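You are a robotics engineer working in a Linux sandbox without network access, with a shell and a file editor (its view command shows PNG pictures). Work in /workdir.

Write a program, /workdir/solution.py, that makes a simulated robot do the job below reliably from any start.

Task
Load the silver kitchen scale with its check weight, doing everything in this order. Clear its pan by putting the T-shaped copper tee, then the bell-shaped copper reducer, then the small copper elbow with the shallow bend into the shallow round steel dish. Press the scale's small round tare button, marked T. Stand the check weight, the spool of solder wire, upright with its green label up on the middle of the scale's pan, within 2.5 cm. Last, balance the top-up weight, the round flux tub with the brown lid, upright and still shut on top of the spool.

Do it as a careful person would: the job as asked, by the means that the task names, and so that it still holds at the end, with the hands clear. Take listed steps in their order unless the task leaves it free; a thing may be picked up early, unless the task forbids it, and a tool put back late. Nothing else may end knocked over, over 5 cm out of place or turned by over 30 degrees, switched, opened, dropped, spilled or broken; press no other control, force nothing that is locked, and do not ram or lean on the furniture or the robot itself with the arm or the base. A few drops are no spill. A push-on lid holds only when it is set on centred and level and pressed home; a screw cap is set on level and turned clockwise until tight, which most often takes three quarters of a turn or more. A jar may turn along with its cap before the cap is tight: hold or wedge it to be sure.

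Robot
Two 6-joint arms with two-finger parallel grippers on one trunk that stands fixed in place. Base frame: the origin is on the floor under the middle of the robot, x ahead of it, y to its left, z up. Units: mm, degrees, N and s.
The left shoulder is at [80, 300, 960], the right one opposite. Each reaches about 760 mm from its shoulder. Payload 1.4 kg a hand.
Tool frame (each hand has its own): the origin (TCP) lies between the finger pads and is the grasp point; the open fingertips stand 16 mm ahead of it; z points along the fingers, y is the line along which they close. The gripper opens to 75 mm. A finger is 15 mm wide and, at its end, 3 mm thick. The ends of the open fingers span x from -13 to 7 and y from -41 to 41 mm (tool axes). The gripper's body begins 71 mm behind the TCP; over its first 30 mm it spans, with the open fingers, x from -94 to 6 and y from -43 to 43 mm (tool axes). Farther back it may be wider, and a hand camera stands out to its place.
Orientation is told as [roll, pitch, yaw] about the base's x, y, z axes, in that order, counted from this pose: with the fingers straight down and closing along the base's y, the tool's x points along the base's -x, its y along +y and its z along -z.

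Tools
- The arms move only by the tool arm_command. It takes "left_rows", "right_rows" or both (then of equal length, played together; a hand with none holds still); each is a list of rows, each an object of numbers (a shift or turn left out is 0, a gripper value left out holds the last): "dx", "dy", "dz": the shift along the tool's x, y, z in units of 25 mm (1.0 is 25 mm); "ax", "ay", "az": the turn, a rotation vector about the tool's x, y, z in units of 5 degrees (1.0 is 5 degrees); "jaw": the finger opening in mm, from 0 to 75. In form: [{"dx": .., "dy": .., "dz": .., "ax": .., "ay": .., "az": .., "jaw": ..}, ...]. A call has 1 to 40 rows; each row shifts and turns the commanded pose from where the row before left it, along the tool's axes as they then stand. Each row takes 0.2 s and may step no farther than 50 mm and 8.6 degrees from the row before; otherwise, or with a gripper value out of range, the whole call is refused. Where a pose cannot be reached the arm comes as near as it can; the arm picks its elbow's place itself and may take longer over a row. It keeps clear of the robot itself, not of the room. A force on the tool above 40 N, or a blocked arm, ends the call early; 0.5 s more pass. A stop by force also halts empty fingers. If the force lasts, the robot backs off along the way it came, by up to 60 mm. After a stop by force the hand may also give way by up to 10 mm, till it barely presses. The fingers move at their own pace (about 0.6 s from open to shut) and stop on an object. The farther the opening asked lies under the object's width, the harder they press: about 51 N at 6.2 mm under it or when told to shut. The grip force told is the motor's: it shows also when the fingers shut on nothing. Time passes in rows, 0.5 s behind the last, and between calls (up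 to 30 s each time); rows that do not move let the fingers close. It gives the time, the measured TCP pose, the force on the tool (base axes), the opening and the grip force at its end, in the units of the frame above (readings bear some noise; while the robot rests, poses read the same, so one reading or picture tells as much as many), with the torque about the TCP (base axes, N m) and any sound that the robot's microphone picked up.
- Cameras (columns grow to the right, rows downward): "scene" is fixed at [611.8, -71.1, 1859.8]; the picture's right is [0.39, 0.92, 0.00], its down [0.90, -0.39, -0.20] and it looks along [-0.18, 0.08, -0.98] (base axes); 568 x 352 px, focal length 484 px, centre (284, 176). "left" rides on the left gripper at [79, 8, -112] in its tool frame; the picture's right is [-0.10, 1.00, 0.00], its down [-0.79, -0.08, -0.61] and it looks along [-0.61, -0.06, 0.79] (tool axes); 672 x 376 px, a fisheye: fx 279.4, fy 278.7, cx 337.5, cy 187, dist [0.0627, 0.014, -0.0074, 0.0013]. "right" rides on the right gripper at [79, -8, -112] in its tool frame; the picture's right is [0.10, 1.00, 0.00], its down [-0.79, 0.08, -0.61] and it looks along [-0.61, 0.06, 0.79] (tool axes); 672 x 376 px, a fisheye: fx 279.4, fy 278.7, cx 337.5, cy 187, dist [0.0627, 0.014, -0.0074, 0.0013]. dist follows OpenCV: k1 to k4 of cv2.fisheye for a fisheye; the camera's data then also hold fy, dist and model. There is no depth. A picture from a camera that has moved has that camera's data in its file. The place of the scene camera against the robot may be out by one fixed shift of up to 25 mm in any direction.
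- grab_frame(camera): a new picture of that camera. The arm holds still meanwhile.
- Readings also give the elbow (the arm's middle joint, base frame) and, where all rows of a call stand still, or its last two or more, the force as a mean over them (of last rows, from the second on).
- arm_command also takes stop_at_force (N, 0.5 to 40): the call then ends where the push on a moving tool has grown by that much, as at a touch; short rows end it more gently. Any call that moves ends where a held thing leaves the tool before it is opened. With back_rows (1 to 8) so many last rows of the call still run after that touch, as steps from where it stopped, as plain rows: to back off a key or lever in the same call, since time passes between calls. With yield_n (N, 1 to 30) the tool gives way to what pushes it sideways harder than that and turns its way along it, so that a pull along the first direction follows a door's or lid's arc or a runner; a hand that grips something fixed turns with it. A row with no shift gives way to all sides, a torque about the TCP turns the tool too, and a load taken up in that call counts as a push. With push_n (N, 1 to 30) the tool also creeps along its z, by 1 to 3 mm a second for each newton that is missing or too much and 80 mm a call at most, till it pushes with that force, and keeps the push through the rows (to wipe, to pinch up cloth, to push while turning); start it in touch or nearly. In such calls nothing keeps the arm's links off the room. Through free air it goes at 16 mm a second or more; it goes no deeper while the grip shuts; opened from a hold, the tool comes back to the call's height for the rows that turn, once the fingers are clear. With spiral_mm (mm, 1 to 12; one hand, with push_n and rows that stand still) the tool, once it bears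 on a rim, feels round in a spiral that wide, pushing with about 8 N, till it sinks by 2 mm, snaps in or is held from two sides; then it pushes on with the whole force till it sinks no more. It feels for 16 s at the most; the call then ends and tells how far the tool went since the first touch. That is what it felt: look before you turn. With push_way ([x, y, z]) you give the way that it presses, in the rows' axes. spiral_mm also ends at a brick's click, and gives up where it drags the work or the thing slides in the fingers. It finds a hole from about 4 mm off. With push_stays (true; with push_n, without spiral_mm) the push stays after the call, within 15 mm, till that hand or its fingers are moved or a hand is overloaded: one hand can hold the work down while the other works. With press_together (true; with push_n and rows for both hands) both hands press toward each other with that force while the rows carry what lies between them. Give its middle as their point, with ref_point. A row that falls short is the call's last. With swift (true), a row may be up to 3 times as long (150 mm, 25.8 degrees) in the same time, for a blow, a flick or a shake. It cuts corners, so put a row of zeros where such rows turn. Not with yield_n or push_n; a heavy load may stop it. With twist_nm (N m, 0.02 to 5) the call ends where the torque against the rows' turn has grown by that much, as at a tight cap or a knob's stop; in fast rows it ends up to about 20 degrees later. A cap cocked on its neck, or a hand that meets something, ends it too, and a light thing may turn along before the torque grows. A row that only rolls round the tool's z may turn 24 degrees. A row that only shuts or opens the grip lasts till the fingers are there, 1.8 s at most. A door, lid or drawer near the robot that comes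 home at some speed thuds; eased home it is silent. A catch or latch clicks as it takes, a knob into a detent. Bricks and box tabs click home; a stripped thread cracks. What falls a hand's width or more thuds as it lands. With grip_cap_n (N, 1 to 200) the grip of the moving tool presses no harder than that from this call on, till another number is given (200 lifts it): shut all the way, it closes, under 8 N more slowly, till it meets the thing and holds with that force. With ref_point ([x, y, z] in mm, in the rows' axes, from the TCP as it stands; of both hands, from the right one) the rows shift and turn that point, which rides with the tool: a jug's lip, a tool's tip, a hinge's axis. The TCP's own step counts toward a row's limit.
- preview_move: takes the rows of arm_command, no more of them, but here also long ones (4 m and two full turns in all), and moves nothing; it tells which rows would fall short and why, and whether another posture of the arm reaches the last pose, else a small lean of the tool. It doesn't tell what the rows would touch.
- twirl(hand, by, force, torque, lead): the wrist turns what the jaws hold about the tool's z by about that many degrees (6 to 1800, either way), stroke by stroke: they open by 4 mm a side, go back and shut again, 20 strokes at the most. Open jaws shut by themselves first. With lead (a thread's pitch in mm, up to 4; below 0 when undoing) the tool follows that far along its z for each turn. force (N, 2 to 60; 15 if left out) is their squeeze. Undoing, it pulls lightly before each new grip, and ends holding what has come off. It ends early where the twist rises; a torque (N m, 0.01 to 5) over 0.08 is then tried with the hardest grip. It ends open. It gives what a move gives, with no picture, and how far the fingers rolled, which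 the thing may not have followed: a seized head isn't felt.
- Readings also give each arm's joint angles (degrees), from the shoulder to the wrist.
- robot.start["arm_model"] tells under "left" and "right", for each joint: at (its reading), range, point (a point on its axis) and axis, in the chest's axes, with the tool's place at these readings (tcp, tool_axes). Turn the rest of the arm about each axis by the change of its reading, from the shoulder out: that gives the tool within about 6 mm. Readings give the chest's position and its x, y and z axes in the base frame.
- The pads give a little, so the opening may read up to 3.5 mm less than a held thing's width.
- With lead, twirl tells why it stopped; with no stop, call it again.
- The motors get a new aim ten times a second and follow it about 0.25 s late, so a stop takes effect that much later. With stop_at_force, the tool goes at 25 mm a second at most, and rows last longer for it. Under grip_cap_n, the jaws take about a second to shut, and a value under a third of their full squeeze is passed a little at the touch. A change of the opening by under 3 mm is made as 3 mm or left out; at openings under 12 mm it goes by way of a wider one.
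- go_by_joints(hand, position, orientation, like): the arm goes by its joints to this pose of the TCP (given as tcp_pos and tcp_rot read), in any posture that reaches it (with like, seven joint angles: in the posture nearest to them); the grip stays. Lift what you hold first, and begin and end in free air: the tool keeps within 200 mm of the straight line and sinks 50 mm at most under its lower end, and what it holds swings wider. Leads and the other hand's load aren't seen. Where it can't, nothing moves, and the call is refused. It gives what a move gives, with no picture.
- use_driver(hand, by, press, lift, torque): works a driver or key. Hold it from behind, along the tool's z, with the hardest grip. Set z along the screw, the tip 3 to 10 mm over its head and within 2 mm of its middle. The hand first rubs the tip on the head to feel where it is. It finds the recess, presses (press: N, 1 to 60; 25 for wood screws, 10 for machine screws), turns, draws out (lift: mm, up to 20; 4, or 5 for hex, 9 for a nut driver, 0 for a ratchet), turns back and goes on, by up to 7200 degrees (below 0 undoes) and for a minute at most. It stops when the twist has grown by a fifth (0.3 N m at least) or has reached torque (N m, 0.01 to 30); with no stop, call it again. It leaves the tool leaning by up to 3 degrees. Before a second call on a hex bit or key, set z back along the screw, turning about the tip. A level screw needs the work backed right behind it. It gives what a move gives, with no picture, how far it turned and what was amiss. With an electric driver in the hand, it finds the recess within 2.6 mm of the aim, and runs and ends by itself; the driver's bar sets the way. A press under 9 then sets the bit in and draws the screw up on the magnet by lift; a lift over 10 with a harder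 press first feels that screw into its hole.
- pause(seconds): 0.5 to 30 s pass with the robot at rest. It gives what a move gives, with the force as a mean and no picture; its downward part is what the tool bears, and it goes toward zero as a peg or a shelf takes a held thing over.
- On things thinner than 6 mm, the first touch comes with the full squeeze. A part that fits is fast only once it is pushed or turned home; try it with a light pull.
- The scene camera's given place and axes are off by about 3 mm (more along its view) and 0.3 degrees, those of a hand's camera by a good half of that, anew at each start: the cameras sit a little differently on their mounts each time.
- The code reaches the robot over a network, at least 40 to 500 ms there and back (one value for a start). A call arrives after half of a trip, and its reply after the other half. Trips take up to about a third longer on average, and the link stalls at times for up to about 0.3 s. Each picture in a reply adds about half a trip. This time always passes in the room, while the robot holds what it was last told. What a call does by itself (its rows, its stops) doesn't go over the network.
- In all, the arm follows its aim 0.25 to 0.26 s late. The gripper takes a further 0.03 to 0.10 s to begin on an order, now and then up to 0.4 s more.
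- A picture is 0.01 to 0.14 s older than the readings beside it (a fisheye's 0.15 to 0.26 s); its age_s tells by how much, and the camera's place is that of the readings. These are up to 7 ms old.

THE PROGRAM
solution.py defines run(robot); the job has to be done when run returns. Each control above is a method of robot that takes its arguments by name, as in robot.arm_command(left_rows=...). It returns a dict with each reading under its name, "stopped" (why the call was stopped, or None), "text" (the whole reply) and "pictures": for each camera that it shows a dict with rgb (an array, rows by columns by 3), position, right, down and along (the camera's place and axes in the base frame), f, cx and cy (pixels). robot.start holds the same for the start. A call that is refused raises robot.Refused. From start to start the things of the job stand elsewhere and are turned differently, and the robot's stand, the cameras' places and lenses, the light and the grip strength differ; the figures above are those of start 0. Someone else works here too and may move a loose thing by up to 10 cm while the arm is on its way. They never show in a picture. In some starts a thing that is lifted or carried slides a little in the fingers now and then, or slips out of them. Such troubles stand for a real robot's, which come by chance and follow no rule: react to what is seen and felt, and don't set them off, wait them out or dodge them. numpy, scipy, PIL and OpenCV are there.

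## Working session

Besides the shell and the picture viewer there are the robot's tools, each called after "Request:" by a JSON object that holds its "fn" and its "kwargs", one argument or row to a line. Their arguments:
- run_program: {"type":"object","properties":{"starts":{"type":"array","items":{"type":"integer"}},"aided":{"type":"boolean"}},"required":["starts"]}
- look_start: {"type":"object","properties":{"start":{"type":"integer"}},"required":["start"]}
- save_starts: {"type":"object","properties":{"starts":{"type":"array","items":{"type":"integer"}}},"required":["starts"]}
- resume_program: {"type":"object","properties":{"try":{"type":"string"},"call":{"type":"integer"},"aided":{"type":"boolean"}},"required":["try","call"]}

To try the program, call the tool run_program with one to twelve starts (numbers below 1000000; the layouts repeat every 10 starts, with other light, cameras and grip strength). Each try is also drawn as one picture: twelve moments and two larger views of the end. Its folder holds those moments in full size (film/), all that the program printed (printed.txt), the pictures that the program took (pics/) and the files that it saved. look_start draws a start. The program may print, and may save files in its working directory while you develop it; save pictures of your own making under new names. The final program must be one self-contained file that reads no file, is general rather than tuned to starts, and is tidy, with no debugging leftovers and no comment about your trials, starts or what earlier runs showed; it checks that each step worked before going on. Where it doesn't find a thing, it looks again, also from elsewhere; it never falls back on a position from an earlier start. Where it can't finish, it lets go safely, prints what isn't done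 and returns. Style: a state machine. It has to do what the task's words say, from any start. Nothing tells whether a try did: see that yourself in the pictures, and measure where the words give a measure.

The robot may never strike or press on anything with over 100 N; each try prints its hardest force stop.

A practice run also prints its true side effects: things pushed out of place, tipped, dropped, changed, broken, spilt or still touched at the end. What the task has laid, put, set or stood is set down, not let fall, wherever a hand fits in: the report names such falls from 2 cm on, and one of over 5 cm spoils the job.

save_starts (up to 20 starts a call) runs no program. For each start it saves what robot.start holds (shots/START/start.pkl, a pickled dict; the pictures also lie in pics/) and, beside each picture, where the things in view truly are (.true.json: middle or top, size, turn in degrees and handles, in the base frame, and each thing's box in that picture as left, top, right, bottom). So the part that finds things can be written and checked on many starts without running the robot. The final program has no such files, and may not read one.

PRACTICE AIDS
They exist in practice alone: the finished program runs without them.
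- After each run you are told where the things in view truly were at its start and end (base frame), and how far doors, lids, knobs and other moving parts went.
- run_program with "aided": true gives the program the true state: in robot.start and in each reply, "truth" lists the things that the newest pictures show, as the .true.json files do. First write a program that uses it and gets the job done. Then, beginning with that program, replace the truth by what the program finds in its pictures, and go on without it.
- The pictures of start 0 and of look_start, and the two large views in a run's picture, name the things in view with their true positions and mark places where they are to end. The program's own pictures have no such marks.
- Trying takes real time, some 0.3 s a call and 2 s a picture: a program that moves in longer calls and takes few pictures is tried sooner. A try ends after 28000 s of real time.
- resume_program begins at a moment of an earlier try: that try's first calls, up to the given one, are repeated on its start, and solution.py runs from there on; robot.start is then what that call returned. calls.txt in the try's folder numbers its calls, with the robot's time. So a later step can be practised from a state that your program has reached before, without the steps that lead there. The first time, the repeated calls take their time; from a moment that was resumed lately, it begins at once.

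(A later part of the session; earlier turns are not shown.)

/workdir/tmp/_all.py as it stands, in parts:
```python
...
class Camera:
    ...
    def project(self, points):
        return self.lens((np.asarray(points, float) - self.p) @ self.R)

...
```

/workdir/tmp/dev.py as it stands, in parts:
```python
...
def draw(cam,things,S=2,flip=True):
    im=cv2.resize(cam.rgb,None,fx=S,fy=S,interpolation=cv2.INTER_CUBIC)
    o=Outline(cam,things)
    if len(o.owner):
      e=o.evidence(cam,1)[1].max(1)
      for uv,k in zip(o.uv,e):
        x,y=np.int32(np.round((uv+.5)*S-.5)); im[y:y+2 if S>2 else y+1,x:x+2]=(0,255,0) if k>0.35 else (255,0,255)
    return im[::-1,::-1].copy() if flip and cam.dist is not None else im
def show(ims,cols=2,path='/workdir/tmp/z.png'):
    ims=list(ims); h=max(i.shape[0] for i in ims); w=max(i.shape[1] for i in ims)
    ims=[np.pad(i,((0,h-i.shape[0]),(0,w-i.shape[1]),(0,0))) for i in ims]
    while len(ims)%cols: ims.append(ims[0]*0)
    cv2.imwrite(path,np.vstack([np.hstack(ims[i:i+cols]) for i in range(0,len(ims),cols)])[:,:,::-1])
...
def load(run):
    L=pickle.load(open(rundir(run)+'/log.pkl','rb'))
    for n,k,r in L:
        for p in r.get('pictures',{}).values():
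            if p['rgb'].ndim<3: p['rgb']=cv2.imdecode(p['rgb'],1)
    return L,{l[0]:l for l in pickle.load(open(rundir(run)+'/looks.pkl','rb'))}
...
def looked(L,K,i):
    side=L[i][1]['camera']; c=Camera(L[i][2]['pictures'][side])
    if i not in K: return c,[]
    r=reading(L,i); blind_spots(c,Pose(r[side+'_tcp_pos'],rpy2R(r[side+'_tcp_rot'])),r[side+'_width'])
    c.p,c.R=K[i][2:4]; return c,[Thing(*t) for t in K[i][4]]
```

Request:
{"fn": "run_program", "kwargs": {
  "starts": [310,311,312,313,316,317]
}}

```text
start 310: the program crashed; ended at 220 s after 82 calls; force stops 0; side effects: reducer is still touched; dish is still touched; picture: runs/032_start310/film.png
truly, at the start (base frame, mm): copper tee middle [608.0, 67.0, 919.0], turned 90.0 degrees; steel parts dish middle [646.0, 214.0, 911.0], turned 170.0 degrees; copper reducer coupling middle [619.0, -33.0, 942.0], turned -18.0 degrees; shallow copper elbow middle [545.0, 75.0, 917.0], turned 90.0 degrees; kitchen scale tare button middle [474.0, -35.0, 909.0], slid to -0.0 (shut 0.0, open 2.0); solder wire spool middle [556.0, -214.0, 911.0], turned 90.0 degrees; kitchen scale pan top [578.0, 20.0, 908.0], turned -90.0 degrees; flux tub middle [460.0, 210.0, 908.0], turned 90.0 degrees; flux tub lid middle [460.0, 210.0, 924.0], turned 90.0 degrees; eighth bend of the thin copper strip middle [420.0, 541.0, 890.0], turned to -0.0 degrees (shut 0.0, open 70.0); seventh bend of the thin copper strip middle [457.0, 542.0, 890.0], turned to -0.0 degrees (shut 0.0, open 70.0); sixth bend of the thin copper strip middle [493.0, 542.0, 890.0], turned to -0.0 degrees (shut 0.0, open 70.0); fifth bend of the thin copper strip middle [529.0, 543.0, 890.0], turned to -0.0 degrees (shut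 0.0, open 70.0); thin copper strip middle [565.0, 543.0, 890.0], turned 90.0 degrees; kitchen scale middle [560.0, 20.0, 899.0], turned -90.0 degrees; fourth bend of the thin copper strip middle [601.0, 544.0, 890.0], turned to -0.0 degrees (shut 0.0, open 70.0)
truly, at the end (base frame, mm): copper tee middle [669.0, 260.0, 915.0], turned 80.0 degrees; steel parts dish middle [651.0, 227.0, 911.0], turned 170.0 degrees; copper reducer coupling middle [634.0, 139.0, 929.0], turned 18.0 degrees; shallow copper elbow middle [486.0, 37.0, 917.0], turned 88.0 degrees; kitchen scale tare button middle [474.0, -35.0, 909.0], slid to -0.0 (shut 0.0, open 2.0); solder wire spool middle [556.0, -214.0, 911.0], turned 90.0 degrees; kitchen scale pan top [578.0, 20.0, 908.0], turned -90.0 degrees; kitchen scale middle [560.0, 20.0, 899.0], turned -90.0 degrees; flux tub lid middle [460.0, 210.0, 924.0], turned 90.0 degrees; steel bench block middle [915.0, 190.0, 902.0], turned 96.0 degrees; scouring pad middle [900.0, 0.0, 894.0], turned 90.0 degrees; tape measure middle [710.0, -180.0, 923.0], turned 120.0 degrees; marker pen middle [870.0, -150.0, 899.0], turned 160.0 degrees; c-shaped copper sheet middle [795.0, 513.0, 890.0], turned 90.0 degrees; pliers middle [1063.0, 152.0, 898.0], turned -110.0 degrees
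truly, parts that move: kitchen scale tare button slides from 0 (shut) to 2 (open) mm: -0 at the start, -0 to -0 on the way, -0 at the end; eighth bend of the thin copper strip turns from 0 (shut) to 70 (open) degrees: -0 at the start, -0 to -0 on the way, -0 at the end; seventh bend of the thin copper strip turns from 0 (shut) to 70 (open) degrees: -0 at the start, -0 to -0 on the way, -0 at the end; sixth bend of the thin copper strip turns from 0 (shut) to 70 (open) degrees: -0 at the start, -0 to -0 on the way, -0 at the end; fifth bend of the thin copper strip turns from 0 (shut) to 70 (open) degrees: -0 at the start, -0 to -0 on the way, -0 at the end; fourth bend of the thin copper strip turns from 0 (shut) to 70 (open) degrees: -0 at the start, -0 to -0 on the way, -0 at the end; third bend of the thin copper strip turns from 0 (shut) to 70 (open) degrees: -0 at the start, -0 to -0 on the way, -0 at the end; first bend of the large copper sheet turns from 0 (shut) to 45 (open) degrees: -0 at the start, -0 to -0 on the way, -0 at the end
DROP tee [59. 97. 76.]
Trouble in carry (tee): test drop
Trouble in carry (tee): stopped in row 6 (left hand): the held thing left the tool
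DROP reducer [ 91. 104.  94.]
Trouble in carry (reducer): test drop
Traceback (most recent call last):
  File "solution.py", line 1613, in run
    try: job.run()
         ~~~~~~~^^
  File "solution.py", line 1206, in run
    state = state()
  File "solution.py", line 1591, in g
    r = f(s, *a, **k); after(s, r, a, k); return r
  File "solution.py", line 1400, in approach
    self.confirm(self.step)
    ~~~~~~~~~~~~^^^^^^^^^^^
  File "solution.py", line 1257, in confirm
    places = [known.at(known)] + [self.bench.seek(view, name, others)[1] for view in views]
                                  ~~~~~~~~~~~~~~~^^^^^^^^^^^^^^^^^^^^
  File "solution.py", line 1591, in g
    r = f(s, *a, **k); after(s, r, a, k); return r
  File "solution.py", line 666, in seek
    for thing in view.candidates(models, 6 if name in self.missing else 3, self.odds(name, view.spots)):
                 ~~~~~~~~~~~~~~~^^^^^^^^^^^^^^^^^^^^^^^^^^^^^^^^^^^^^^^^^^^^^^^^^^^^^^^^^^^^^^^^^^^^^^^
  File "solution.py", line 540, in candidates
    scores = np.array([self.match(model) * odds for model in models])
                       ~~~~~~~~~~^^^^^^^
  File "solution.py", line 532, in match
    kernel = np.zeros((2 * radius + 1,) * 2, complex)
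numpy._core._exceptions._ArrayMemoryError: Unable to allocate 6.13 GiB for an array with shape (20287, 20287) and data type complex128

start 311: the program ran to its end; ended at 305 s after 111 calls; force stops 0; side effects: copper tee was let fall 5 cm into its place; picture: runs/032_start311/film.png
truly, at the start (base frame, mm): copper tee middle [558.0, 117.0, 919.0], turned 90.0 degrees; steel parts dish middle [589.0, 258.0, 911.0], turned 81.0 degrees; copper reducer coupling middle [472.0, 39.0, 942.0], turned 70.0 degrees; shallow copper elbow middle [495.0, 125.0, 917.0], turned 90.0 degrees; kitchen scale tare button middle [424.0, 15.0, 909.0], slid to -0.0 (shut 0.0, open 2.0); solder wire spool middle [490.0, -142.0, 911.0], turned 90.0 degrees; kitchen scale pan top [528.0, 70.0, 908.0], turned -90.0 degrees; flux tub middle [410.0, 260.0, 908.0], turned 90.0 degrees; flux tub lid middle [410.0, 260.0, 924.0], turned 90.0 degrees; kitchen scale middle [510.0, 70.0, 899.0], turned -90.0 degrees; tape measure middle [660.0, -130.0, 923.0], turned 120.0 degrees; eighth bend of the thin copper strip middle [370.0, 591.0, 890.0], turned to -0.0 degrees (shut 0.0, open 70.0); seventh bend of the thin copper strip middle [407.0, 592.0, 890.0], turned to -0.0 degrees (shut 0.0, open 70.0); sixth bend of the thin copper strip middle [443.0, 592.0, 890.0], turned to -0.0 degrees (shut 0.0, open 70.0); fifth bend of the thin copper strip middle [479.0, 593.0, 890.0], turned to -0.0 degrees (shut 0.0, open 70.0); thin copper strip middle [515.0, 593.0, 890.0], turned 90.0 degrees
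truly, at the end (base frame, mm): copper tee middle [593.0, 163.0, 908.0], turned -97.0 degrees; steel parts dish middle [593.0, 269.0, 911.0], turned 81.0 degrees; copper reducer coupling middle [471.0, 38.0, 942.0], turned 69.0 degrees; shallow copper elbow middle [495.0, 124.0, 917.0], turned 89.0 degrees; kitchen scale tare button middle [423.0, 15.0, 909.0], slid to -0.0 (shut 0.0, open 2.0); solder wire spool middle [490.0, -142.0, 911.0], turned 90.0 degrees; kitchen scale pan top [528.0, 68.0, 908.0], turned -91.0 degrees; flux tub middle [410.0, 260.0, 908.0], turned 90.0 degrees; flux tub lid middle [410.0, 260.0, 924.0], turned 90.0 degrees; seventh bend of the thin copper strip middle [407.0, 592.0, 890.0], turned to -0.0 degrees (shut 0.0, open 70.0); sixth bend of the thin copper strip middle [443.0, 592.0, 890.0], turned to -0.0 degrees (shut 0.0, open 70.0); fifth bend of the thin copper strip middle [479.0, 593.0, 890.0], turned to -0.0 degrees (shut 0.0, open 70.0); thin copper strip middle [515.0, 593.0, 890.0], turned 90.0 degrees; fourth bend of the thin copper strip middle [551.0, 594.0, 890.0], turned to -0.0 degrees (shut 0.0, open 70.0); first bend of the large copper sheet middle [578.0, 650.0, 890.0], turned to -0.0 degrees (shut 0.0, open 45.0); second bend of the large copper sheet middle [578.0, 707.0, 890.0], turned to -0.0 degrees (shut 0.0, open 45.0)
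truly, parts that move: kitchen scale tare button slides from 0 (shut) to 2 (open) mm: -0 at the start, -0 to -0 on the way, -0 at the end; eighth bend of the thin copper strip turns from 0 (shut) to 70 (open) degrees: -0 at the start, -0 to -0 on the way, -0 at the end; seventh bend of the thin copper strip turns from 0 (shut) to 70 (open) degrees: -0 at the start, -0 to -0 on the way, -0 at the end; sixth bend of the thin copper strip turns from 0 (shut) to 70 (open) degrees: -0 at the start, -0 to -0 on the way, -0 at the end; fifth bend of the thin copper strip turns from 0 (shut) to 70 (open) degrees: -0 at the start, -0 to -0 on the way, -0 at the end; fourth bend of the thin copper strip turns from 0 (shut) to 70 (open) degrees: -0 at the start, -0 to -0 on the way, -0 at the end; third bend of the thin copper strip turns from 0 (shut) to 70 (open) degrees: -0 at the start, -0 to -0 on the way, -0 at the end; first bend of the large copper sheet turns from 0 (shut) to 45 (open) degrees: -0 at the start, -0 to -0 on the way, -0 at the end
DROP tee [55. 99. 73.]
Trouble in carry (tee): test drop
The tee has been moved.
Trouble in take (tee): the tee is not between the fingers
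Trouble in take (tee): the tee is not between the fingers
The tee has been moved.
Trouble in take (tee): the tee is not between the fingers
Trouble in take (tee): the tee is not between the fingers
Trouble in take (tee): the tee is not between the fingers
The tee has been moved.
The tee has been moved.
Trouble in take (tee): the fingers shut to 0 mm instead of 58
Not done: put the tee into the dish; put the reducer into the dish; put the elbow into the dish

start 312: the program ran to its end; ended at 222 s after 88 calls; force stops 0; side effects: copper tee was let fall 4 cm into its place; picture: runs/032_start312/film.png
truly, at the start (base frame, mm): copper tee middle [558.0, 67.0, 919.0], turned 90.0 degrees; steel parts dish middle [544.0, 206.0, 911.0], turned 174.0 degrees; copper reducer coupling middle [467.0, -2.0, 942.0], turned 96.0 degrees; shallow copper elbow middle [495.0, 75.0, 917.0], turned 90.0 degrees; kitchen scale tare button middle [424.0, -35.0, 909.0], slid to -0.0 (shut 0.0, open 2.0); solder wire spool middle [520.0, -207.0, 911.0], turned 90.0 degrees; kitchen scale pan top [528.0, 20.0, 908.0], turned -90.0 degrees; flux tub middle [410.0, 210.0, 908.0], turned 90.0 degrees; flux tub lid middle [410.0, 210.0, 924.0], turned 90.0 degrees; eighth bend of the thin copper strip middle [370.0, 541.0, 890.0], turned to -0.0 degrees (shut 0.0, open 70.0); seventh bend of the thin copper strip middle [407.0, 542.0, 890.0], turned to -0.0 degrees (shut 0.0, open 70.0); sixth bend of the thin copper strip middle [443.0, 542.0, 890.0], turned to -0.0 degrees (shut 0.0, open 70.0); fifth bend of the thin copper strip middle [479.0, 543.0, 890.0], turned to -0.0 degrees (shut 0.0, open 70.0); thin copper strip middle [515.0, 543.0, 890.0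], turned 90.0 degrees; kitchen scale middle [510.0, 20.0, 899.0], turned -90.0 degrees; fourth bend of the thin copper strip middle [551.0, 544.0, 890.0], turned to -0.0 degrees (shut 0.0, open 70.0)
truly, at the end (base frame, mm): copper tee middle [557.0, 119.0, 908.0], turned -83.0 degrees; steel parts dish middle [541.0, 222.0, 911.0], turned 173.0 degrees; copper reducer coupling middle [467.0, -2.0, 942.0], turned 96.0 degrees; shallow copper elbow middle [495.0, 75.0, 917.0], turned 90.0 degrees; kitchen scale tare button middle [424.0, -35.0, 909.0], slid to -0.0 (shut 0.0, open 2.0); solder wire spool middle [520.0, -207.0, 911.0], turned 90.0 degrees; kitchen scale pan top [528.0, 20.0, 908.0], turned -90.0 degrees; flux tub middle [410.0, 210.0, 908.0], turned 90.0 degrees; flux tub lid middle [410.0, 210.0, 924.0], turned 90.0 degrees; fifth bend of the thin copper strip middle [479.0, 543.0, 890.0], turned to -0.0 degrees (shut 0.0, open 70.0); thin copper strip middle [515.0, 543.0, 890.0], turned 90.0 degrees; fourth bend of the thin copper strip middle [551.0, 544.0, 890.0], turned to -0.0 degrees (shut 0.0, open 70.0); third bend of the thin copper strip middle [587.0, 544.0, 890.0], turned to -0.0 degrees (shut 0.0, open 70.0); first bend of the large copper sheet middle [578.0, 600.0, 890.0], turned to -0.0 degrees (shut 0.0, open 45.0); second bend of the thin copper strip middle [623.0, 545.0, 890.0], turned to -0.0 degrees (shut 0.0, open 70.0); second bend of the large copper sheet middle [578.0, 657.0, 890.0], turned to -0.0 degrees (shut 0.0, open 45.0)
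truly, parts that move: kitchen scale tare button slides from 0 (shut) to 2 (open) mm: -0 at the start, -0 to -0 on the way, -0 at the end; eighth bend of the thin copper strip turns from 0 (shut) to 70 (open) degrees: -0 at the start, -0 to -0 on the way, -0 at the end; seventh bend of the thin copper strip turns from 0 (shut) to 70 (open) degrees: -0 at the start, -0 to -0 on the way, -0 at the end; sixth bend of the thin copper strip turns from 0 (shut) to 70 (open) degrees: -0 at the start, -0 to -0 on the way, -0 at the end; fifth bend of the thin copper strip turns from 0 (shut) to 70 (open) degrees: -0 at the start, -0 to -0 on the way, -0 at the end; fourth bend of the thin copper strip turns from 0 (shut) to 70 (open) degrees: -0 at the start, -0 to -0 on the way, -0 at the end; third bend of the thin copper strip turns from 0 (shut) to 70 (open) degrees: -0 at the start, -0 to -0 on the way, -0 at the end; first bend of the large copper sheet turns from 0 (shut) to 45 (open) degrees: -0 at the start, -0 to -0 on the way, -0 at the end
DROP tee [ 44. 100.  74.]
Trouble in carry (tee): test drop
Trouble in approach (tee): lost sight of the tee
The tee has been moved.
The tee has been moved.
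Trouble in approach (tee): lost sight of the tee
Trouble in approach (tee): lost sight of the tee
The tee has been moved.
The tee has been moved.
Trouble in approach (tee): lost sight of the tee
The tee has been moved.
The tee has been moved.
Trouble in approach (tee): lost sight of the tee
Trouble in approach (tee): lost sight of the tee
Not done: put the tee into the dish; put the reducer into the dish; put the elbow into the dish

start 313: the program ran to its end; ended at 247 s after 99 calls; force stops 0; side effects: none; picture: runs/032_start313/film.png
truly, at the start (base frame, mm): copper tee middle [558.0, 117.0, 919.0], turned 90.0 degrees; steel parts dish middle [654.0, 261.0, 911.0], turned -108.0 degrees; copper reducer coupling middle [493.0, 49.0, 942.0], turned 173.0 degrees; shallow copper elbow middle [495.0, 125.0, 917.0], turned 90.0 degrees; kitchen scale tare button middle [424.0, 15.0, 909.0], slid to -0.0 (shut 0.0, open 2.0); solder wire spool middle [447.0, -133.0, 911.0], turned 90.0 degrees; kitchen scale pan top [528.0, 70.0, 908.0], turned -90.0 degrees; flux tub middle [410.0, 260.0, 908.0], turned 90.0 degrees; flux tub lid middle [410.0, 260.0, 924.0], turned 90.0 degrees; kitchen scale middle [510.0, 70.0, 899.0], turned -90.0 degrees; tape measure middle [660.0, -130.0, 923.0], turned 120.0 degrees; eighth bend of the thin copper strip middle [370.0, 591.0, 890.0], turned to -0.0 degrees (shut 0.0, open 70.0); seventh bend of the thin copper strip middle [407.0, 592.0, 890.0], turned to -0.0 degrees (shut 0.0, open 70.0); sixth bend of the thin copper strip middle [443.0, 592.0, 890.0], turned to -0.0 degrees (shut 0.0, open 70.0); fifth bend of the thin copper strip middle [479.0, 593.0, 890.0], turned to -0.0 degrees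 (shut 0.0, open 70.0); thin copper strip middle [515.0, 593.0, 890.0], turned 90.0 degrees
truly, at the end (base frame, mm): copper tee middle [647.0, 296.0, 915.0], turned 85.0 degrees; steel parts dish middle [658.0, 264.0, 911.0], turned -104.0 degrees; copper reducer coupling middle [668.0, 241.0, 938.0], turned -159.0 degrees; shallow copper elbow middle [623.0, 256.0, 913.0], turned 56.0 degrees; kitchen scale tare button middle [424.0, 15.0, 909.0], slid to -0.0 (shut 0.0, open 2.0); solder wire spool middle [447.0, -133.0, 911.0], turned 90.0 degrees; kitchen scale pan top [528.0, 70.0, 908.0], turned -90.0 degrees; flux tub middle [410.0, 260.0, 908.0], turned 90.0 degrees; flux tub lid middle [410.0, 260.0, 924.0], turned 90.0 degrees; eighth bend of the thin copper strip middle [370.0, 591.0, 890.0], turned to -0.0 degrees (shut 0.0, open 70.0); seventh bend of the thin copper strip middle [407.0, 592.0, 890.0], turned to -0.0 degrees (shut 0.0, open 70.0); sixth bend of the thin copper strip middle [443.0, 592.0, 890.0], turned to -0.0 degrees (shut 0.0, open 70.0); fifth bend of the thin copper strip middle [479.0, 593.0, 890.0], turned to -0.0 degrees (shut 0.0, open 70.0); thin copper strip middle [515.0, 593.0, 890.0], turned 90.0 degrees; fourth bend of the thin copper strip middle [551.0, 594.0, 890.0], turned to -0.0 degrees (shut 0.0, open 70.0); third bend of the thin copper strip middle [587.0, 594.0, 890.0], turned to -0.0 degrees (shut 0.0, open 70.0)
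truly, parts that move: kitchen scale tare button slides from 0 (shut) to 2 (open) mm: -0 at the start, -0 to -0 on the way, -0 at the end; eighth bend of the thin copper strip turns from 0 (shut) to 70 (open) degrees: -0 at the start, -0 to -0 on the way, -0 at the end; seventh bend of the thin copper strip turns from 0 (shut) to 70 (open) degrees: -0 at the start, -0 to -0 on the way, -0 at the end; sixth bend of the thin copper strip turns from 0 (shut) to 70 (open) degrees: -0 at the start, -0 to -0 on the way, -0 at the end; fifth bend of the thin copper strip turns from 0 (shut) to 70 (open) degrees: -0 at the start, -0 to -0 on the way, -0 at the end; fourth bend of the thin copper strip turns from 0 (shut) to 70 (open) degrees: -0 at the start, -0 to -0 on the way, -0 at the end; third bend of the thin copper strip turns from 0 (shut) to 70 (open) degrees: -0 at the start, -0 to -0 on the way, -0 at the end; first bend of the thin copper strip turns from 0 (shut) to 70 (open) degrees: -0 at the start, -0 to -0 on the way, -0 at the end
DROP tee [ 94. 119.  71.]
Trouble in carry (tee): test drop
DROP elbow [ 58. 130.  60.]
Trouble in carry (elbow): test drop
The job is done.

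start 316: the program crashed; ended at 177 s after 72 calls; force stops 0; side effects: none; picture: runs/032_start316/film.png
truly, at the start (base frame, mm): copper tee middle [608.0, 17.0, 919.0], turned 90.0 degrees; steel parts dish middle [664.0, 170.0, 911.0], turned -123.0 degrees; copper reducer coupling middle [509.0, -55.0, 942.0], turned 103.0 degrees; shallow copper elbow middle [545.0, 25.0, 917.0], turned 90.0 degrees; kitchen scale tare button middle [474.0, -85.0, 909.0], slid to -0.0 (shut 0.0, open 2.0); solder wire spool middle [461.0, -267.0, 911.0], turned 90.0 degrees; kitchen scale pan top [578.0, -30.0, 908.0], turned -90.0 degrees; flux tub middle [460.0, 160.0, 908.0], turned 90.0 degrees; flux tub lid middle [460.0, 160.0, 924.0], turned 90.0 degrees; eighth bend of the thin copper strip middle [420.0, 491.0, 890.0], turned to -0.0 degrees (shut 0.0, open 70.0); seventh bend of the thin copper strip middle [457.0, 492.0, 890.0], turned to -0.0 degrees (shut 0.0, open 70.0); sixth bend of the thin copper strip middle [493.0, 492.0, 890.0], turned to -0.0 degrees (shut 0.0, open 70.0); fifth bend of the thin copper strip middle [529.0, 493.0, 890.0], turned to -0.0 degrees (shut 0.0, open 70.0); thin copper strip middle [565.0, 493.0, 890.0], turned 90.0 degrees; fourth bend of the thin copper strip middle [601.0, 494.0, 890.0], turned to -0.0 degrees (shut 0.0, open 70.0); kitchen scale middle [560.0, -30.0, 899.0], turned -90.0 degrees
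truly, at the end (base frame, mm): copper tee middle [693.0, 197.0, 915.0], turned -109.0 degrees; steel parts dish middle [671.0, 179.0, 911.0], turned -121.0 degrees; copper reducer coupling middle [552.0, 123.0, 911.0], turned 87.0 degrees; shallow copper elbow middle [545.0, 25.0, 917.0], turned 90.0 degrees; kitchen scale tare button middle [474.0, -85.0, 909.0], slid to -0.0 (shut 0.0, open 2.0); solder wire spool middle [461.0, -267.0, 911.0], turned 90.0 degrees; kitchen scale pan top [578.0, -30.0, 908.0], turned -90.0 degrees; flux tub middle [460.0, 160.0, 908.0], turned 90.0 degrees; flux tub lid middle [460.0, 160.0, 924.0], turned 90.0 degrees; kitchen scale middle [560.0, -30.0, 899.0], turned -90.0 degrees; steel bench block middle [915.0, 140.0, 902.0], turned 96.0 degrees; scouring pad middle [900.0, -50.0, 894.0], turned 90.0 degrees; tape measure middle [710.0, -230.0, 923.0], turned 120.0 degrees; thin copper strip middle [565.0, 493.0, 890.0], turned 90.0 degrees; fifth bend of the thin copper strip middle [529.0, 493.0, 890.0], turned to -0.0 degrees (shut 0.0, open 70.0); fourth bend of the thin copper strip middle [601.0, 494.0, 890.0], turned to -0.0 degrees (shut 0.0, open 70.0)
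truly, parts that move: kitchen scale tare button slides from 0 (shut) to 2 (open) mm: -0 at the start, -0 to -0 on the way, -0 at the end; eighth bend of the thin copper strip turns from 0 (shut) to 70 (open) degrees: -0 at the start, -0 to -0 on the way, -0 at the end; seventh bend of the thin copper strip turns from 0 (shut) to 70 (open) degrees: -0 at the start, -0 to -0 on the way, -0 at the end; sixth bend of the thin copper strip turns from 0 (shut) to 70 (open) degrees: -0 at the start, -0 to -0 on the way, -0 at the end; fifth bend of the thin copper strip turns from 0 (shut) to 70 (open) degrees: -0 at the start, -0 to -0 on the way, -0 at the end; fourth bend of the thin copper strip turns from 0 (shut) to 70 (open) degrees: -0 at the start, -0 to -0 on the way, -0 at the end; third bend of the thin copper strip turns from 0 (shut) to 70 (open) degrees: -0 at the start, -0 to -0 on the way, -0 at the end; second bend of the thin copper strip turns from 0 (shut) to 70 (open) degrees: -0 at the start, -0 to -0 on the way, -0 at the end
DROP tee [62. 82. 57.]
Trouble in carry (tee): test drop
DROP reducer [ 61. 148.  88.]
Trouble in carry (reducer): test drop
The reducer has been moved.
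The reducer has been moved.
Traceback (most recent call last):
  File "solution.py", line 1613, in run
    try: job.run()
         ~~~~~~~^^
  File "solution.py", line 1206, in run
    state = state()
  File "solution.py", line 1591, in g
    r = f(s, *a, **k); after(s, r, a, k); return r
  File "solution.py", line 1400, in approach
    self.confirm(self.step)
    ~~~~~~~~~~~~^^^^^^^^^^^
  File "solution.py", line 1257, in confirm
    places = [known.at(known)] + [self.bench.seek(view, name, others)[1] for view in views]
                                  ~~~~~~~~~~~~~~~^^^^^^^^^^^^^^^^^^^^
  File "solution.py", line 1591, in g
    r = f(s, *a, **k); after(s, r, a, k); return r
  File "solution.py", line 666, in seek
    for thing in view.candidates(models, 6 if name in self.missing else 3, self.odds(name, view.spots)):
                 ~~~~~~~~~~~~~~~^^^^^^^^^^^^^^^^^^^^^^^^^^^^^^^^^^^^^^^^^^^^^^^^^^^^^^^^^^^^^^^^^^^^^^^
  File "solution.py", line 540, in candidates
    scores = np.array([self.match(model) * odds for model in models])
                       ~~~~~~~~~~^^^^^^^
  File "solution.py", line 532, in match
    kernel = np.zeros((2 * radius + 1,) * 2, complex)
numpy._core._exceptions._ArrayMemoryError: Unable to allocate 9.16 GiB for an array with shape (24799, 24799) and data type complex128

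start 317: the program ran to its end; ended at 457 s after 143 calls; force stops 0; side effects: none; picture: runs/032_start317/film.png
truly, at the start (base frame, mm): copper tee middle [508.0, 17.0, 919.0], turned 90.0 degrees; steel parts dish middle [588.0, 169.0, 911.0], turned -18.0 degrees; copper reducer coupling middle [441.0, -59.0, 942.0], turned 24.0 degrees; shallow copper elbow middle [445.0, 25.0, 917.0], turned 90.0 degrees; kitchen scale tare button middle [374.0, -85.0, 909.0], slid to -0.0 (shut 0.0, open 2.0); solder wire spool middle [461.0, -259.0, 911.0], turned 90.0 degrees; kitchen scale pan top [478.0, -30.0, 908.0], turned -90.0 degrees; flux tub middle [360.0, 160.0, 908.0], turned 90.0 degrees; eighth bend of the thin copper strip middle [320.0, 491.0, 890.0], turned to -0.0 degrees (shut 0.0, open 70.0); seventh bend of the thin copper strip middle [357.0, 492.0, 890.0], turned to -0.0 degrees (shut 0.0, open 70.0); sixth bend of the thin copper strip middle [393.0, 492.0, 890.0], turned to -0.0 degrees (shut 0.0, open 70.0); fifth bend of the thin copper strip middle [429.0, 493.0, 890.0], turned to -0.0 degrees (shut 0.0, open 70.0); thin copper strip middle [465.0, 493.0, 890.0], turned 90.0 degrees; tape measure middle [610.0, -230.0, 923.0], turned 120.0 degrees; fourth bend of the thin copper strip middle [501.0, 494.0, 890.0], turned to -0.0 degrees (shut 0.0, open 70.0); third bend of the thin copper strip middle [537.0, 494.0, 890.0], turned to -0.0 degrees (shut 0.0, open 70.0)
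truly, at the end (base frame, mm): copper tee middle [615.0, 189.0, 915.0], turned 165.0 degrees; steel parts dish middle [616.0, 165.0, 911.0], turned -25.0 degrees; copper reducer coupling middle [610.0, 139.0, 926.0], turned -83.0 degrees; shallow copper elbow middle [660.0, 173.0, 914.0], turned 30.0 degrees; kitchen scale tare button middle [374.0, -85.0, 909.0], slid to -0.0 (shut 0.0, open 2.0); solder wire spool middle [461.0, -259.0, 911.0], turned 90.0 degrees; kitchen scale pan top [478.0, -30.0, 908.0], turned -90.0 degrees; flux tub lid middle [360.0, 160.0, 924.0], turned 90.0 degrees; tape measure middle [610.0, -230.0, 923.0], turned 120.0 degrees
truly, parts that move: kitchen scale tare button slides from 0 (shut) to 2 (open) mm: -0 at the start, -0 to -0 on the way, -0 at the end; eighth bend of the thin copper strip turns from 0 (shut) to 70 (open) degrees: -0 at the start, -0 to -0 on the way, -0 at the end; seventh bend of the thin copper strip turns from 0 (shut) to 70 (open) degrees: -0 at the start, -0 to -0 on the way, -0 at the end; sixth bend of the thin copper strip turns from 0 (shut) to 70 (open) degrees: -0 at the start, -0 to -0 on the way, -0 at the end; fifth bend of the thin copper strip turns from 0 (shut) to 70 (open) degrees: -0 at the start, -0 to -0 on the way, -0 at the end; fourth bend of the thin copper strip turns from 0 (shut) to 70 (open) degrees: -0 at the start, -0 to -0 on the way, -0 at the end; third bend of the thin copper strip turns from 0 (shut) to 70 (open) degrees: -0 at the start, -0 to -0 on the way, -0 at the end; first bend of the large copper sheet turns from 0 (shut) to 45 (open) degrees: -0 at the start, -0 to -0 on the way, -0 at the end
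DROP tee [64. 80. 55.]
Trouble in carry (tee): test drop
DROP reducer [ 92. 111.  89.]
Trouble in carry (reducer): test drop
Trouble in lift (reducer): stopped in row 4 (left hand): the held thing left the tool
The reducer has been moved.
Trouble in take (reducer): stopped in row 1 (left hand): the held thing left the tool
The job is done.
```

```bash
cd /workdir; cat tmp/v.py; for s in 311 312; do sed -n '/^recover/,$p' runs/032_start$s/dbg.txt | grep -v "seek \(scale\|spool\|tub\|elbow\|reducer\)" | cut -c1-170 | head -42; echo; done
```

```text
# v.py RUN calls [cols] [raw]: overlay of looks
from dev import *
L,K=load(sys.argv[1]); ims=[]
for i in map(int,sys.argv[2].split(',')):
    c,th=looked(L,K,i)
    im=draw(c,th,1) if th and len(sys.argv)<5 else (c.rgb[::-1,::-1] if c.dist is not None else c.rgb).copy()
    cv2.putText(im,str(i),(5,20),0,0.6,(255,255,0),2); ims.append(im)
show(ims,int(sys.argv[3]) if len(sys.argv)>3 else 2)
recover tee left call 16 t 51.5
    go 17 to [ 528.9  176.7 1012.6] miss [-0.2  1.3 -1.5] 0.3 ln35 w52.8 F [-0.2  0.  -2.3]
clear_view tee left call 17 t 54.3
    go 18 to [ 276.6  424.9 1050. ] miss [ 0.2 -2.1  1. ] 0.1 ln15 w37.8 F [ 1.  -0.1 -1.2]
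survey tee None call 18 t 59.9
    seek dish 0.83 [576.2 261.4 890.5] 0 1
    seek tee 0.51 [559.7 172.7 902.5] 2 1
make_room tee None call 19 t 59.9
    go 20 to [550.7 178.7 988.7] miss [-1.4  2.1 -1.7] 0.2 ln33 w0.0 F [-7.4  1.5 -2.5]
    look 21 s169 err [-13.9   4.8   3.6] [-1.6 -1.1  1.9] sca26/26 dis65/64d2 red64/46 elb66/56 spo55/54 tee41/50
    go 22 to [548.7 179.4 952.7] miss [2.  1.1 0.7] 0.4 ln33 w0.0 F [ 7.3 -1.4  0.3]
    look 23 s140 err [-14.3   4.3   3.2] [-1.6 -1.1  1.9] sca30/28 dis63/67 red56/35 elb61/71 spo42/30 tee40/48
    go 24 to [548.4 179.2 938.7] miss [ 1.  -0.7  1.8] 0.4 ln33 w0.0 F [ 2.6 -0.5  2.3]
    go 25 to [559.4 217.2 940.5] miss [ -3.4 -11.8   1.6] 2.2 ln33 w0.0 F [-7.  -1.5 -2. ]
    go 26 to [554.  197.7 967. ] miss [1.5 0.6 1.1] 0.5 ln33 w0.0 F [-3.9  1.7 -0.7]
clear_view tee left call 26 t 82.0
    go 27 to [ 276.6  424.9 1050. ] miss [-1.3  0.6  2.1] 0.6 ln15 w38.1 F [ 1.  -0.7 -1.2]
survey tee None call 27 t 87.7
    seek dish 0.72 [580.  273.  890.5] 0 1
    seek tee 0.59 [560.4 172.6 902.5] 3 -1
approach tee None call 28 t 87.7
    go 29 to [540.4 210.1 989.4] miss [-1.6 -0.3 -1.5] 0.4 ln35 w74.9 F [-6.8  0.4 -2.8]
    look 30 s162 err [-13.7   5.4   2.8] [-1.  -0.3  1.8] sca38/65 dis34/36 tub78/38 red64/18 elb76/50 spo50/66 tee33/50d2
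    go 31 to [551.6 187.8 945.4] miss [ 1.7 -0.6  0.6] 0.6 ln35 w74.9 F [-0.3  0.8  0.9]
    look 32 s79 err [-13.4   5.7   2.9] [-1.  -0.5  1.8] sca32/52 dis41/41 tub62/26 elb63/10 spo35/68 tee16/46d2
    seek tee 0.57 [560.3 172.4 902.5] 176 -1
    seek tee 0.10 [537.3 173.2 920.5] -34 -1
    look 34 s81 err [-13.5   5.7   2.9] [-1.  -0.5  1.8] sca33/51 dis40/40 tub60/26 elb53/11 spo38/68 tee15/50
    seek tee 0.57 [560.2 172.4 902.5] 176 -1
    seek tee 0.10 [537.3 173.  920.5] -34 -1
    go 36 to [553.3 187.7 945.4] miss [-0.4 -0.2  0.2] 0.3 ln34 w74.9 F [-7.   0.3 -1.9]
    look 37 s94 err [-13.9   4.2   3. ] [-0.9 -0.5  1.7] sca35/45 dis42/39 tub62/30 red66/22 spo37/67 tee14/52
    seek tee 0.57 [560.  172.3 902.5] 176 -1
    seek tee 0.09 [537.5 171.7 920.5] -31 -1
take tee left call 38 t 109.8
    go 39 to [558.6 175.2 919.6] miss [ 0.3 -0.1 -2. ] 0.4 ln35 w74.9 F [-0.6  0.8  0.6]
    look 40 s72 err [-13.4   5.4   2.7] [-0.9 -0.5  1.8] sca32/30 dis48/45 tub79/22 red62/13 spo34/66 tee0/47
recover tee left call 40 t 115.4
    grip 41 (75.0,) 74.9 0.0
    go 42 to [550.5 197.2 960.2] miss [-0.7 -0.6 -1.1] 0.2 ln34 w74.9 F [-0.4 -0.5 -1.9]
clear_view tee left call 42 t 120.6
    go 43 to [ 276.6  424.9 1050. ] miss [-0.6  0.6  0.3] 0.1 ln15 w38.1 F [ 0.2  0.  -1.9]

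recover tee left call 16 t 45.5
    go 17 to [ 515.4  123.6 1014.5] miss [ 0.6 -0.1  6.1] 0.7 ln38 w53.1 F [ 0.   1.1 -2.3]
clear_view tee left call 17 t 48.0
    go 18 to [ 276.6  425.  1050. ] miss [-0.4  1.  -0.5] 0.3 ln15 w37.1 F [-1.8 -2.2 -2.3]
survey tee None call 18 t 53.5
    seek dish 0.87 [530.9 204.2 891. ] 0 1
    seek tee 0.46 [545.1 115.  903. ] -178 1
make_room tee None call 19 t 53.5
    go 20 to [546.5 119.2 989. ] miss [ 0.5 -0.5 -0.4] 0.3 ln36 w0.0 F [-6.3  2.6 -2.4]
    look 21 s68 err [-11.8   6.2  -9.2] [ 2.6  3.8 -0.4] sca25/19 dis72/66 tee17/47
    go 22 to [545.5 118.3 953. ] miss [-0.2 -1.6  3.4] 0.3 ln36 w0.0 F [ 3.9 -2.4  1.5]
    look 23 s89 err [-13.    6.2  -9.3] [ 2.6  3.8 -0.5] sca19/23 dis65/74 red60/8 elb57/40 tee24/52
    go 24 to [544.6 118.1 939. ] miss [1.7 0.8 0.1] 0.4 ln36 w0.0 F [-0.4  0.6  2.1]
    go 25 to [536.6 157.8 939.1] miss [  1.6 -11.8   0.1] 2.2 ln37 w0.0 F [ 5.1 -5.   0.7]
    go 26 to [540.2 138.2 964.1] miss [-0.9 -0.6 -2.9] 0.2 ln37 w0.0 F [-4.7  2.4 -2. ]
clear_view tee left call 26 t 73.6
    go 27 to [ 276.6  425.  1050. ] miss [-1.5  0.5  0.2] 0.3 ln15 w38.0 F [-2.  -1.2 -3.4]
survey tee None call 27 t 79.5
    seek dish 0.70 [527.8 220.  891. ] 0 1
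    seek tee 0.68 [547.  120.9 903. ] -165 1
approach tee None call 28 t 79.5
    go 29 to [531.3 160.8 985.4] miss [ 0.5  1.5 -0. ] 0.2 ln35 w75.1 F [-10.6   1.3  -4.4]
    look 30 s157 err [-13.2   2.6  -6.1] [ 1.2  3.4 -0.1] sca44/91 dis44/40 tub75/33 red46/13 elb59/60 spo50/64 tee15/49d2
    seek tee 0.18 [537.9 124.9 903. ] 31 1
    seek tee 0.21 [545.8 116.9 903. ] 12 -1
recover tee left call 31 t 87.7
    grip 32 (75.0,) 75.1 0.0
    go 33 to [ 524.7  181.1 1029.4] miss [1.1 0.1 1.1] 0.3 ln35 w75.1 F [ 5.2 -1.1  3.4]
clear_view tee left call 33 t 93.6
    go 34 to [ 276.6  425.  1050. ] miss [-0.5  0.3 -0.8] 0.3 ln15 w38.0 F [ 0.6 -0.3 -2.7]
survey tee None call 34 t 99.3
    seek dish 0.83 [528.1 220.9 891. ] 0 1
    seek tee 0.72 [547.2 121.  903. ] -165 1
approach tee None call 35 t 99.3
    go 36 to [531.4 160.8 985.4] miss [ 0.8 -1.  -0.1] 0.2 ln35 w75.1 F [-2.2  1.1 -1.1]
    look 37 s160 err [-12.5   2.9  -6.8] [ 1.3  3.5 -0.1] sca44/91 dis44/41 tub76/34 red42/11 elb59/58 spo52/65 tee12/50d2
    seek tee 0.01 [472.9  81.5 921. ] 151 1
    seek tee 0.18 [545.6 116.6 903. ] 12 -1
    look 39 s157 err [-12.5   2.6  -7.1] [ 1.2  3.5 -0.1] sca44/92 dis48/47 tub75/34 red41/10 spo53/66 tee25/45
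    seek tee 0.09 [452.3  -4.4 921. ] 160 1
    seek tee 0.12 [482.   93.4 921. ] -116 -1
recover tee left call 40 t 107.6
```

```bash
cd /workdir/tmp; python3 v.py 032_start311 30,32,40,28 2 && cp z.png z0.png; python3 v.py 032_start312 23,30,37,28 2 && cp z.png z1.png; python3 v.py 032_start310 77,79,81,82 2
```

```text
Traceback (most recent call last):
  File "/workdir/tmp/v.py", line 5, in <module>
    c,th=looked(L,K,i)
         ~~~~~~^^^^^^^
  File "/workdir/tmp/dev.py", line 47, in looked
    side=L[i][1]['camera']; c=Camera(L[i][2]['pictures'][side])
         ~~~~~~~^^^^^^^^^^
KeyError: 'camera'
```

View /workdir/tmp/z0.png

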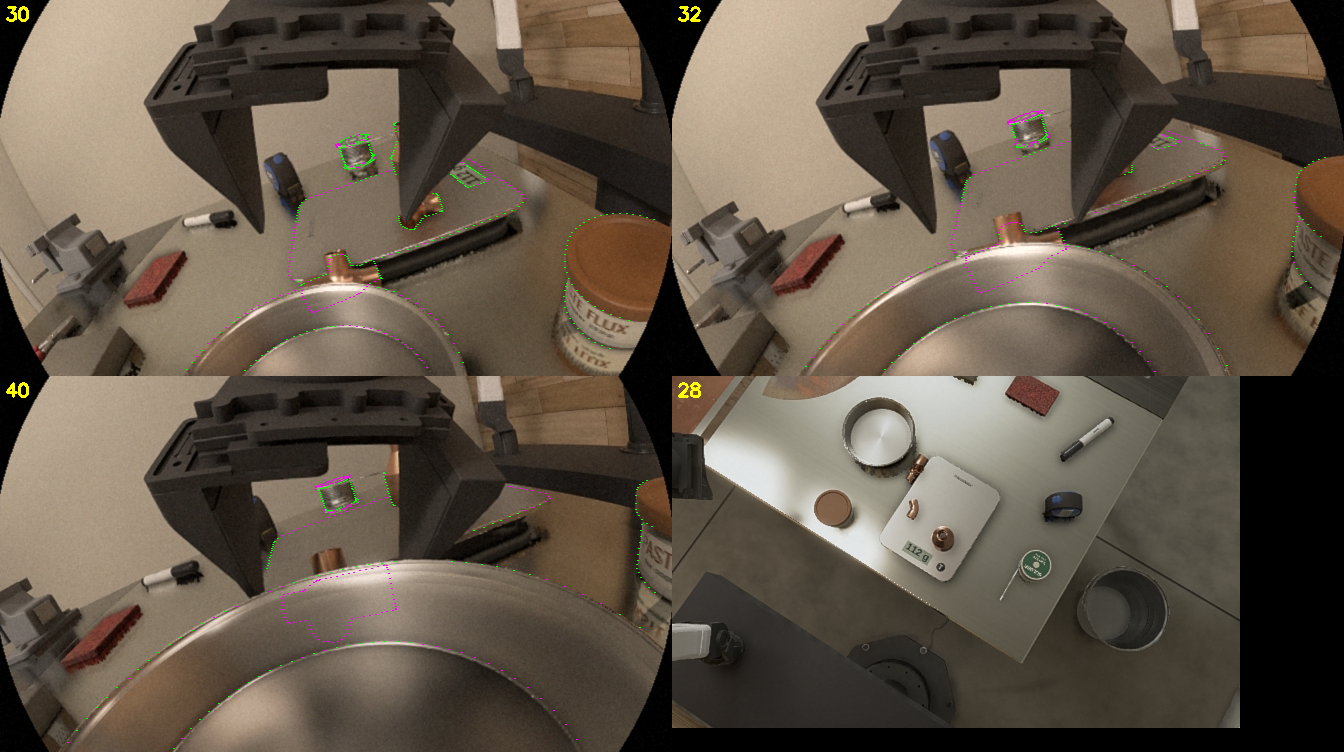

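View /workdir/tmp/z1.png

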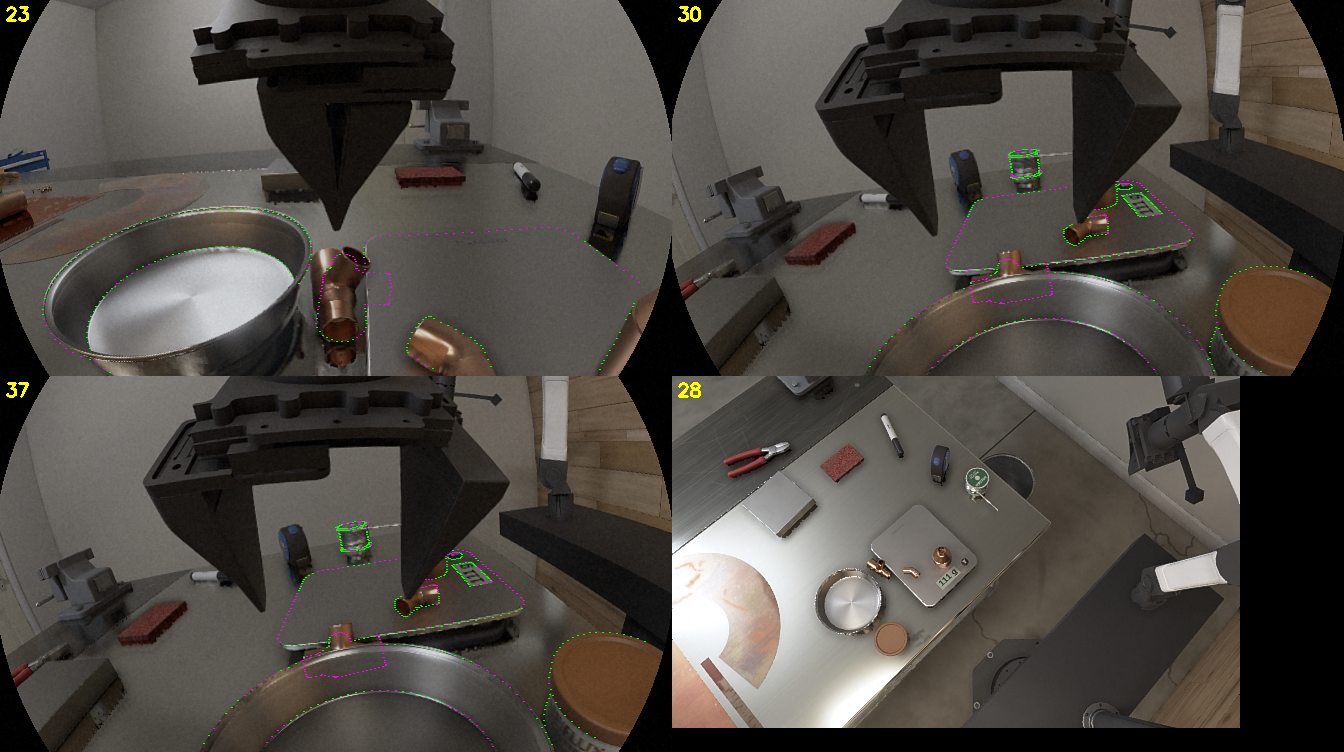

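```bash
cd /workdir/tmp; for s in 310 316 317; do grep -n "^[a-z]\|look\|seek red" ../runs/032_start$s/dbg.txt | awk '/recover reducer/{f=1} f' | cut -c1-150 | head -24; echo; done
```

```text
140:recover reducer left call 73 t 196.2
142:clear_view reducer left call 74 t 198.8
144:survey reducer None call 75 t 205.1
150:    seek reducer 0.45 [648.4 136.  899.1] 0 1
152:approach reducer None call 76 t 205.1
154:    look 78 s134 err [11.5 14.   2.4] [ 1.2  0.5 -0. ] sca38/65 dis60/45 elb62/75 spo35/68 tee44/48 red16/61
155:    seek reducer 0.63 [648.3 135.9 899.1] 0 1
156:    seek reducer 0.24 [715.6  63.2 920.8] 107 0
158:    look 81 s105 err [11.6 14.1  3. ] [ 1.4  0.4 -0. ] sca41/37 dis59/35 elb66/75 spo36/60 tee30/32 red19/54
159:    seek reducer 0.36 [649.4 134.9 899.1] 0 1
184:numpy._core._exceptions._ArrayMemoryError: Unable to allocate 6.13 GiB for an array with shape (20287, 20287) and data type complex128

114:recover reducer left call 60 t 153.5
116:clear_view reducer left call 61 t 155.8
118:survey reducer None call 62 t 161.9
124:    seek reducer 0.52 [573.4 139.4 879.5] 0 1
126:approach reducer None call 63 t 161.9
128:    look 65 s98 err [  4.5  20.8 -18.6] [1.  1.7 0.4] sca32/39 dis72/36 tub39/26 elb64/69 tee49/43 red15/63d3
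129:    seek reducer 0.14 [579.8 142.8 901.2] -133 0
130:    seek reducer 0.33 [576.2 140.5 901.2] -4 0
131:    look 67 s116 err [  4.4  20.8 -18.6] [1.  1.7 0.5] sca30/37 dis69/40 tub40/26 elb64/71 tee49/43 red32/66
133:    look 69 s48 err [  4.   20.  -19.9] [0.6 2.1 0.2] sca28/23 dis39/30 tub41/18 elb62/69 tee24/13 red17/59d4
134:    seek reducer 0.08 [691.  197.7 914.2] 60 0
135:    seek reducer 0.19 [586.9 139.9 901.2] -1 0
136:    look 71 s41 err [  4.1  20.  -19.6] [0.6 2.  0.2] sca26/22 dis41/24 tub40/18 elb64/69 red3/19
137:    seek reducer 0.24 [714.8 236.3 914.2] -26 0
162:numpy._core._exceptions._ArrayMemoryError: Unable to allocate 9.16 GiB for an array with shape (24799, 24799) and data type complex128

112:recover reducer left call 58 t 166.8
114:clear_view reducer left call 59 t 169.2
116:survey reducer None call 60 t 175.1
122:    seek reducer 0.46 [526.1 239.7 895.6] 0 1
124:approach reducer None call 61 t 175.1
126:    look 63 s169 err [ -1.9 -10.6  -2.5] [ 3.9  0.3 -0.6] sca36/95 dis61/32 tub72/49 elb76/75 spo31/55 tee51/19 red32/64d2
128:    look 65 s129 err [ -1.3 -11.4  -2.4] [ 4.   0.3 -0.6] sca42/82 dis50/14 tub66/34 elb72/72 spo32/42 tee50/10 red29/61
129:    seek reducer 0.53 [527.3 242.4 895.6] 0 1
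130:    seek reducer 0.25 [491.3 266.2 930.3] -31 0
131:take reducer left call 66 t 196.2
133:    look 68 s111 err [ -1.1 -11.6  -2.1] [ 4.   0.2 -0.6] sca52/64 dis24/13 tub63/27 elb75/72 spo29/36 red26/57d3
135:lift reducer left call 69 t 208.1
137:recover reducer left call 71 t 210.7
140:clear_view reducer left call 73 t 214.9
142:survey reducer None call 74 t 219.7
148:    seek reducer 0.45 [550.1 258.1 895.6] 0 1
150:approach reducer None call 75 t 219.7
152:    look 77 s80 err [ -1.9 -10.6  -1.1] [ 4.2  1.  -0.2] sca39/31 dis44/38 elb73/44 spo37/30 tee42/23 red23/63d4
153:    seek reducer 0.57 [555.6 251.1 895.6] 0 1
154:    seek reducer 0.44 [534.5 258.5 917.3] -178 0
155:    look 79 s70 err [ -1.9 -10.5  -1.1] [ 4.2  1.  -0.2] sca39/32 dis46/34 elb73/44 spo35/30 tee41/24 red14/64
156:    seek reducer 0.60 [553.3 254.5 895.6] 0 1
157:    seek reducer 0.45 [532.8 258.8 917.3] -178 0
159:    look 82 s29 err [ -2.3 -11.8  -1.8] [ 4.2  0.9 -0.2] sca34/26 dis34/26 elb97/7 tee31/12 red22/61d7
```

```bash
cd /workdir/tmp; cat > w.py <<'E'
# w.py RUN:call,... overlay looks / scene crops
from dev import *
ims=[]; cache={}
for a in sys.argv[1].split(','):
    run,i=a.split(':'); i=int(i)
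    if run not in cache: cache[run]=load(run)
    L,K=cache[run]; c,th=looked(L,K,i)
    if c.dist is None:
        t={t[0]:t[1] for t in K[max(j for j in K if j<i)][4]}; u,v=np.int32(c.project((t['scale']+t['dish'])/2))
        im=cv2.resize(c.rgb[max(v-47,0):v+47,max(u-84,0):u+84],None,fx=4,fy=4,interpolation=cv2.INTER_CUBIC)
    else: im=draw(c,th,1)
    cv2.putText(im,a[-10:],(5,20),0,0.6,(255,255,0),2); ims.append(im)
show(ims,2)
E
python3 w.py 032_start310:76,032_start310:78,032_start316:63,032_start316:65,032_start317:61,032_start317:63,032_start317:75,032_start317:77
```

```text
(no output)
```

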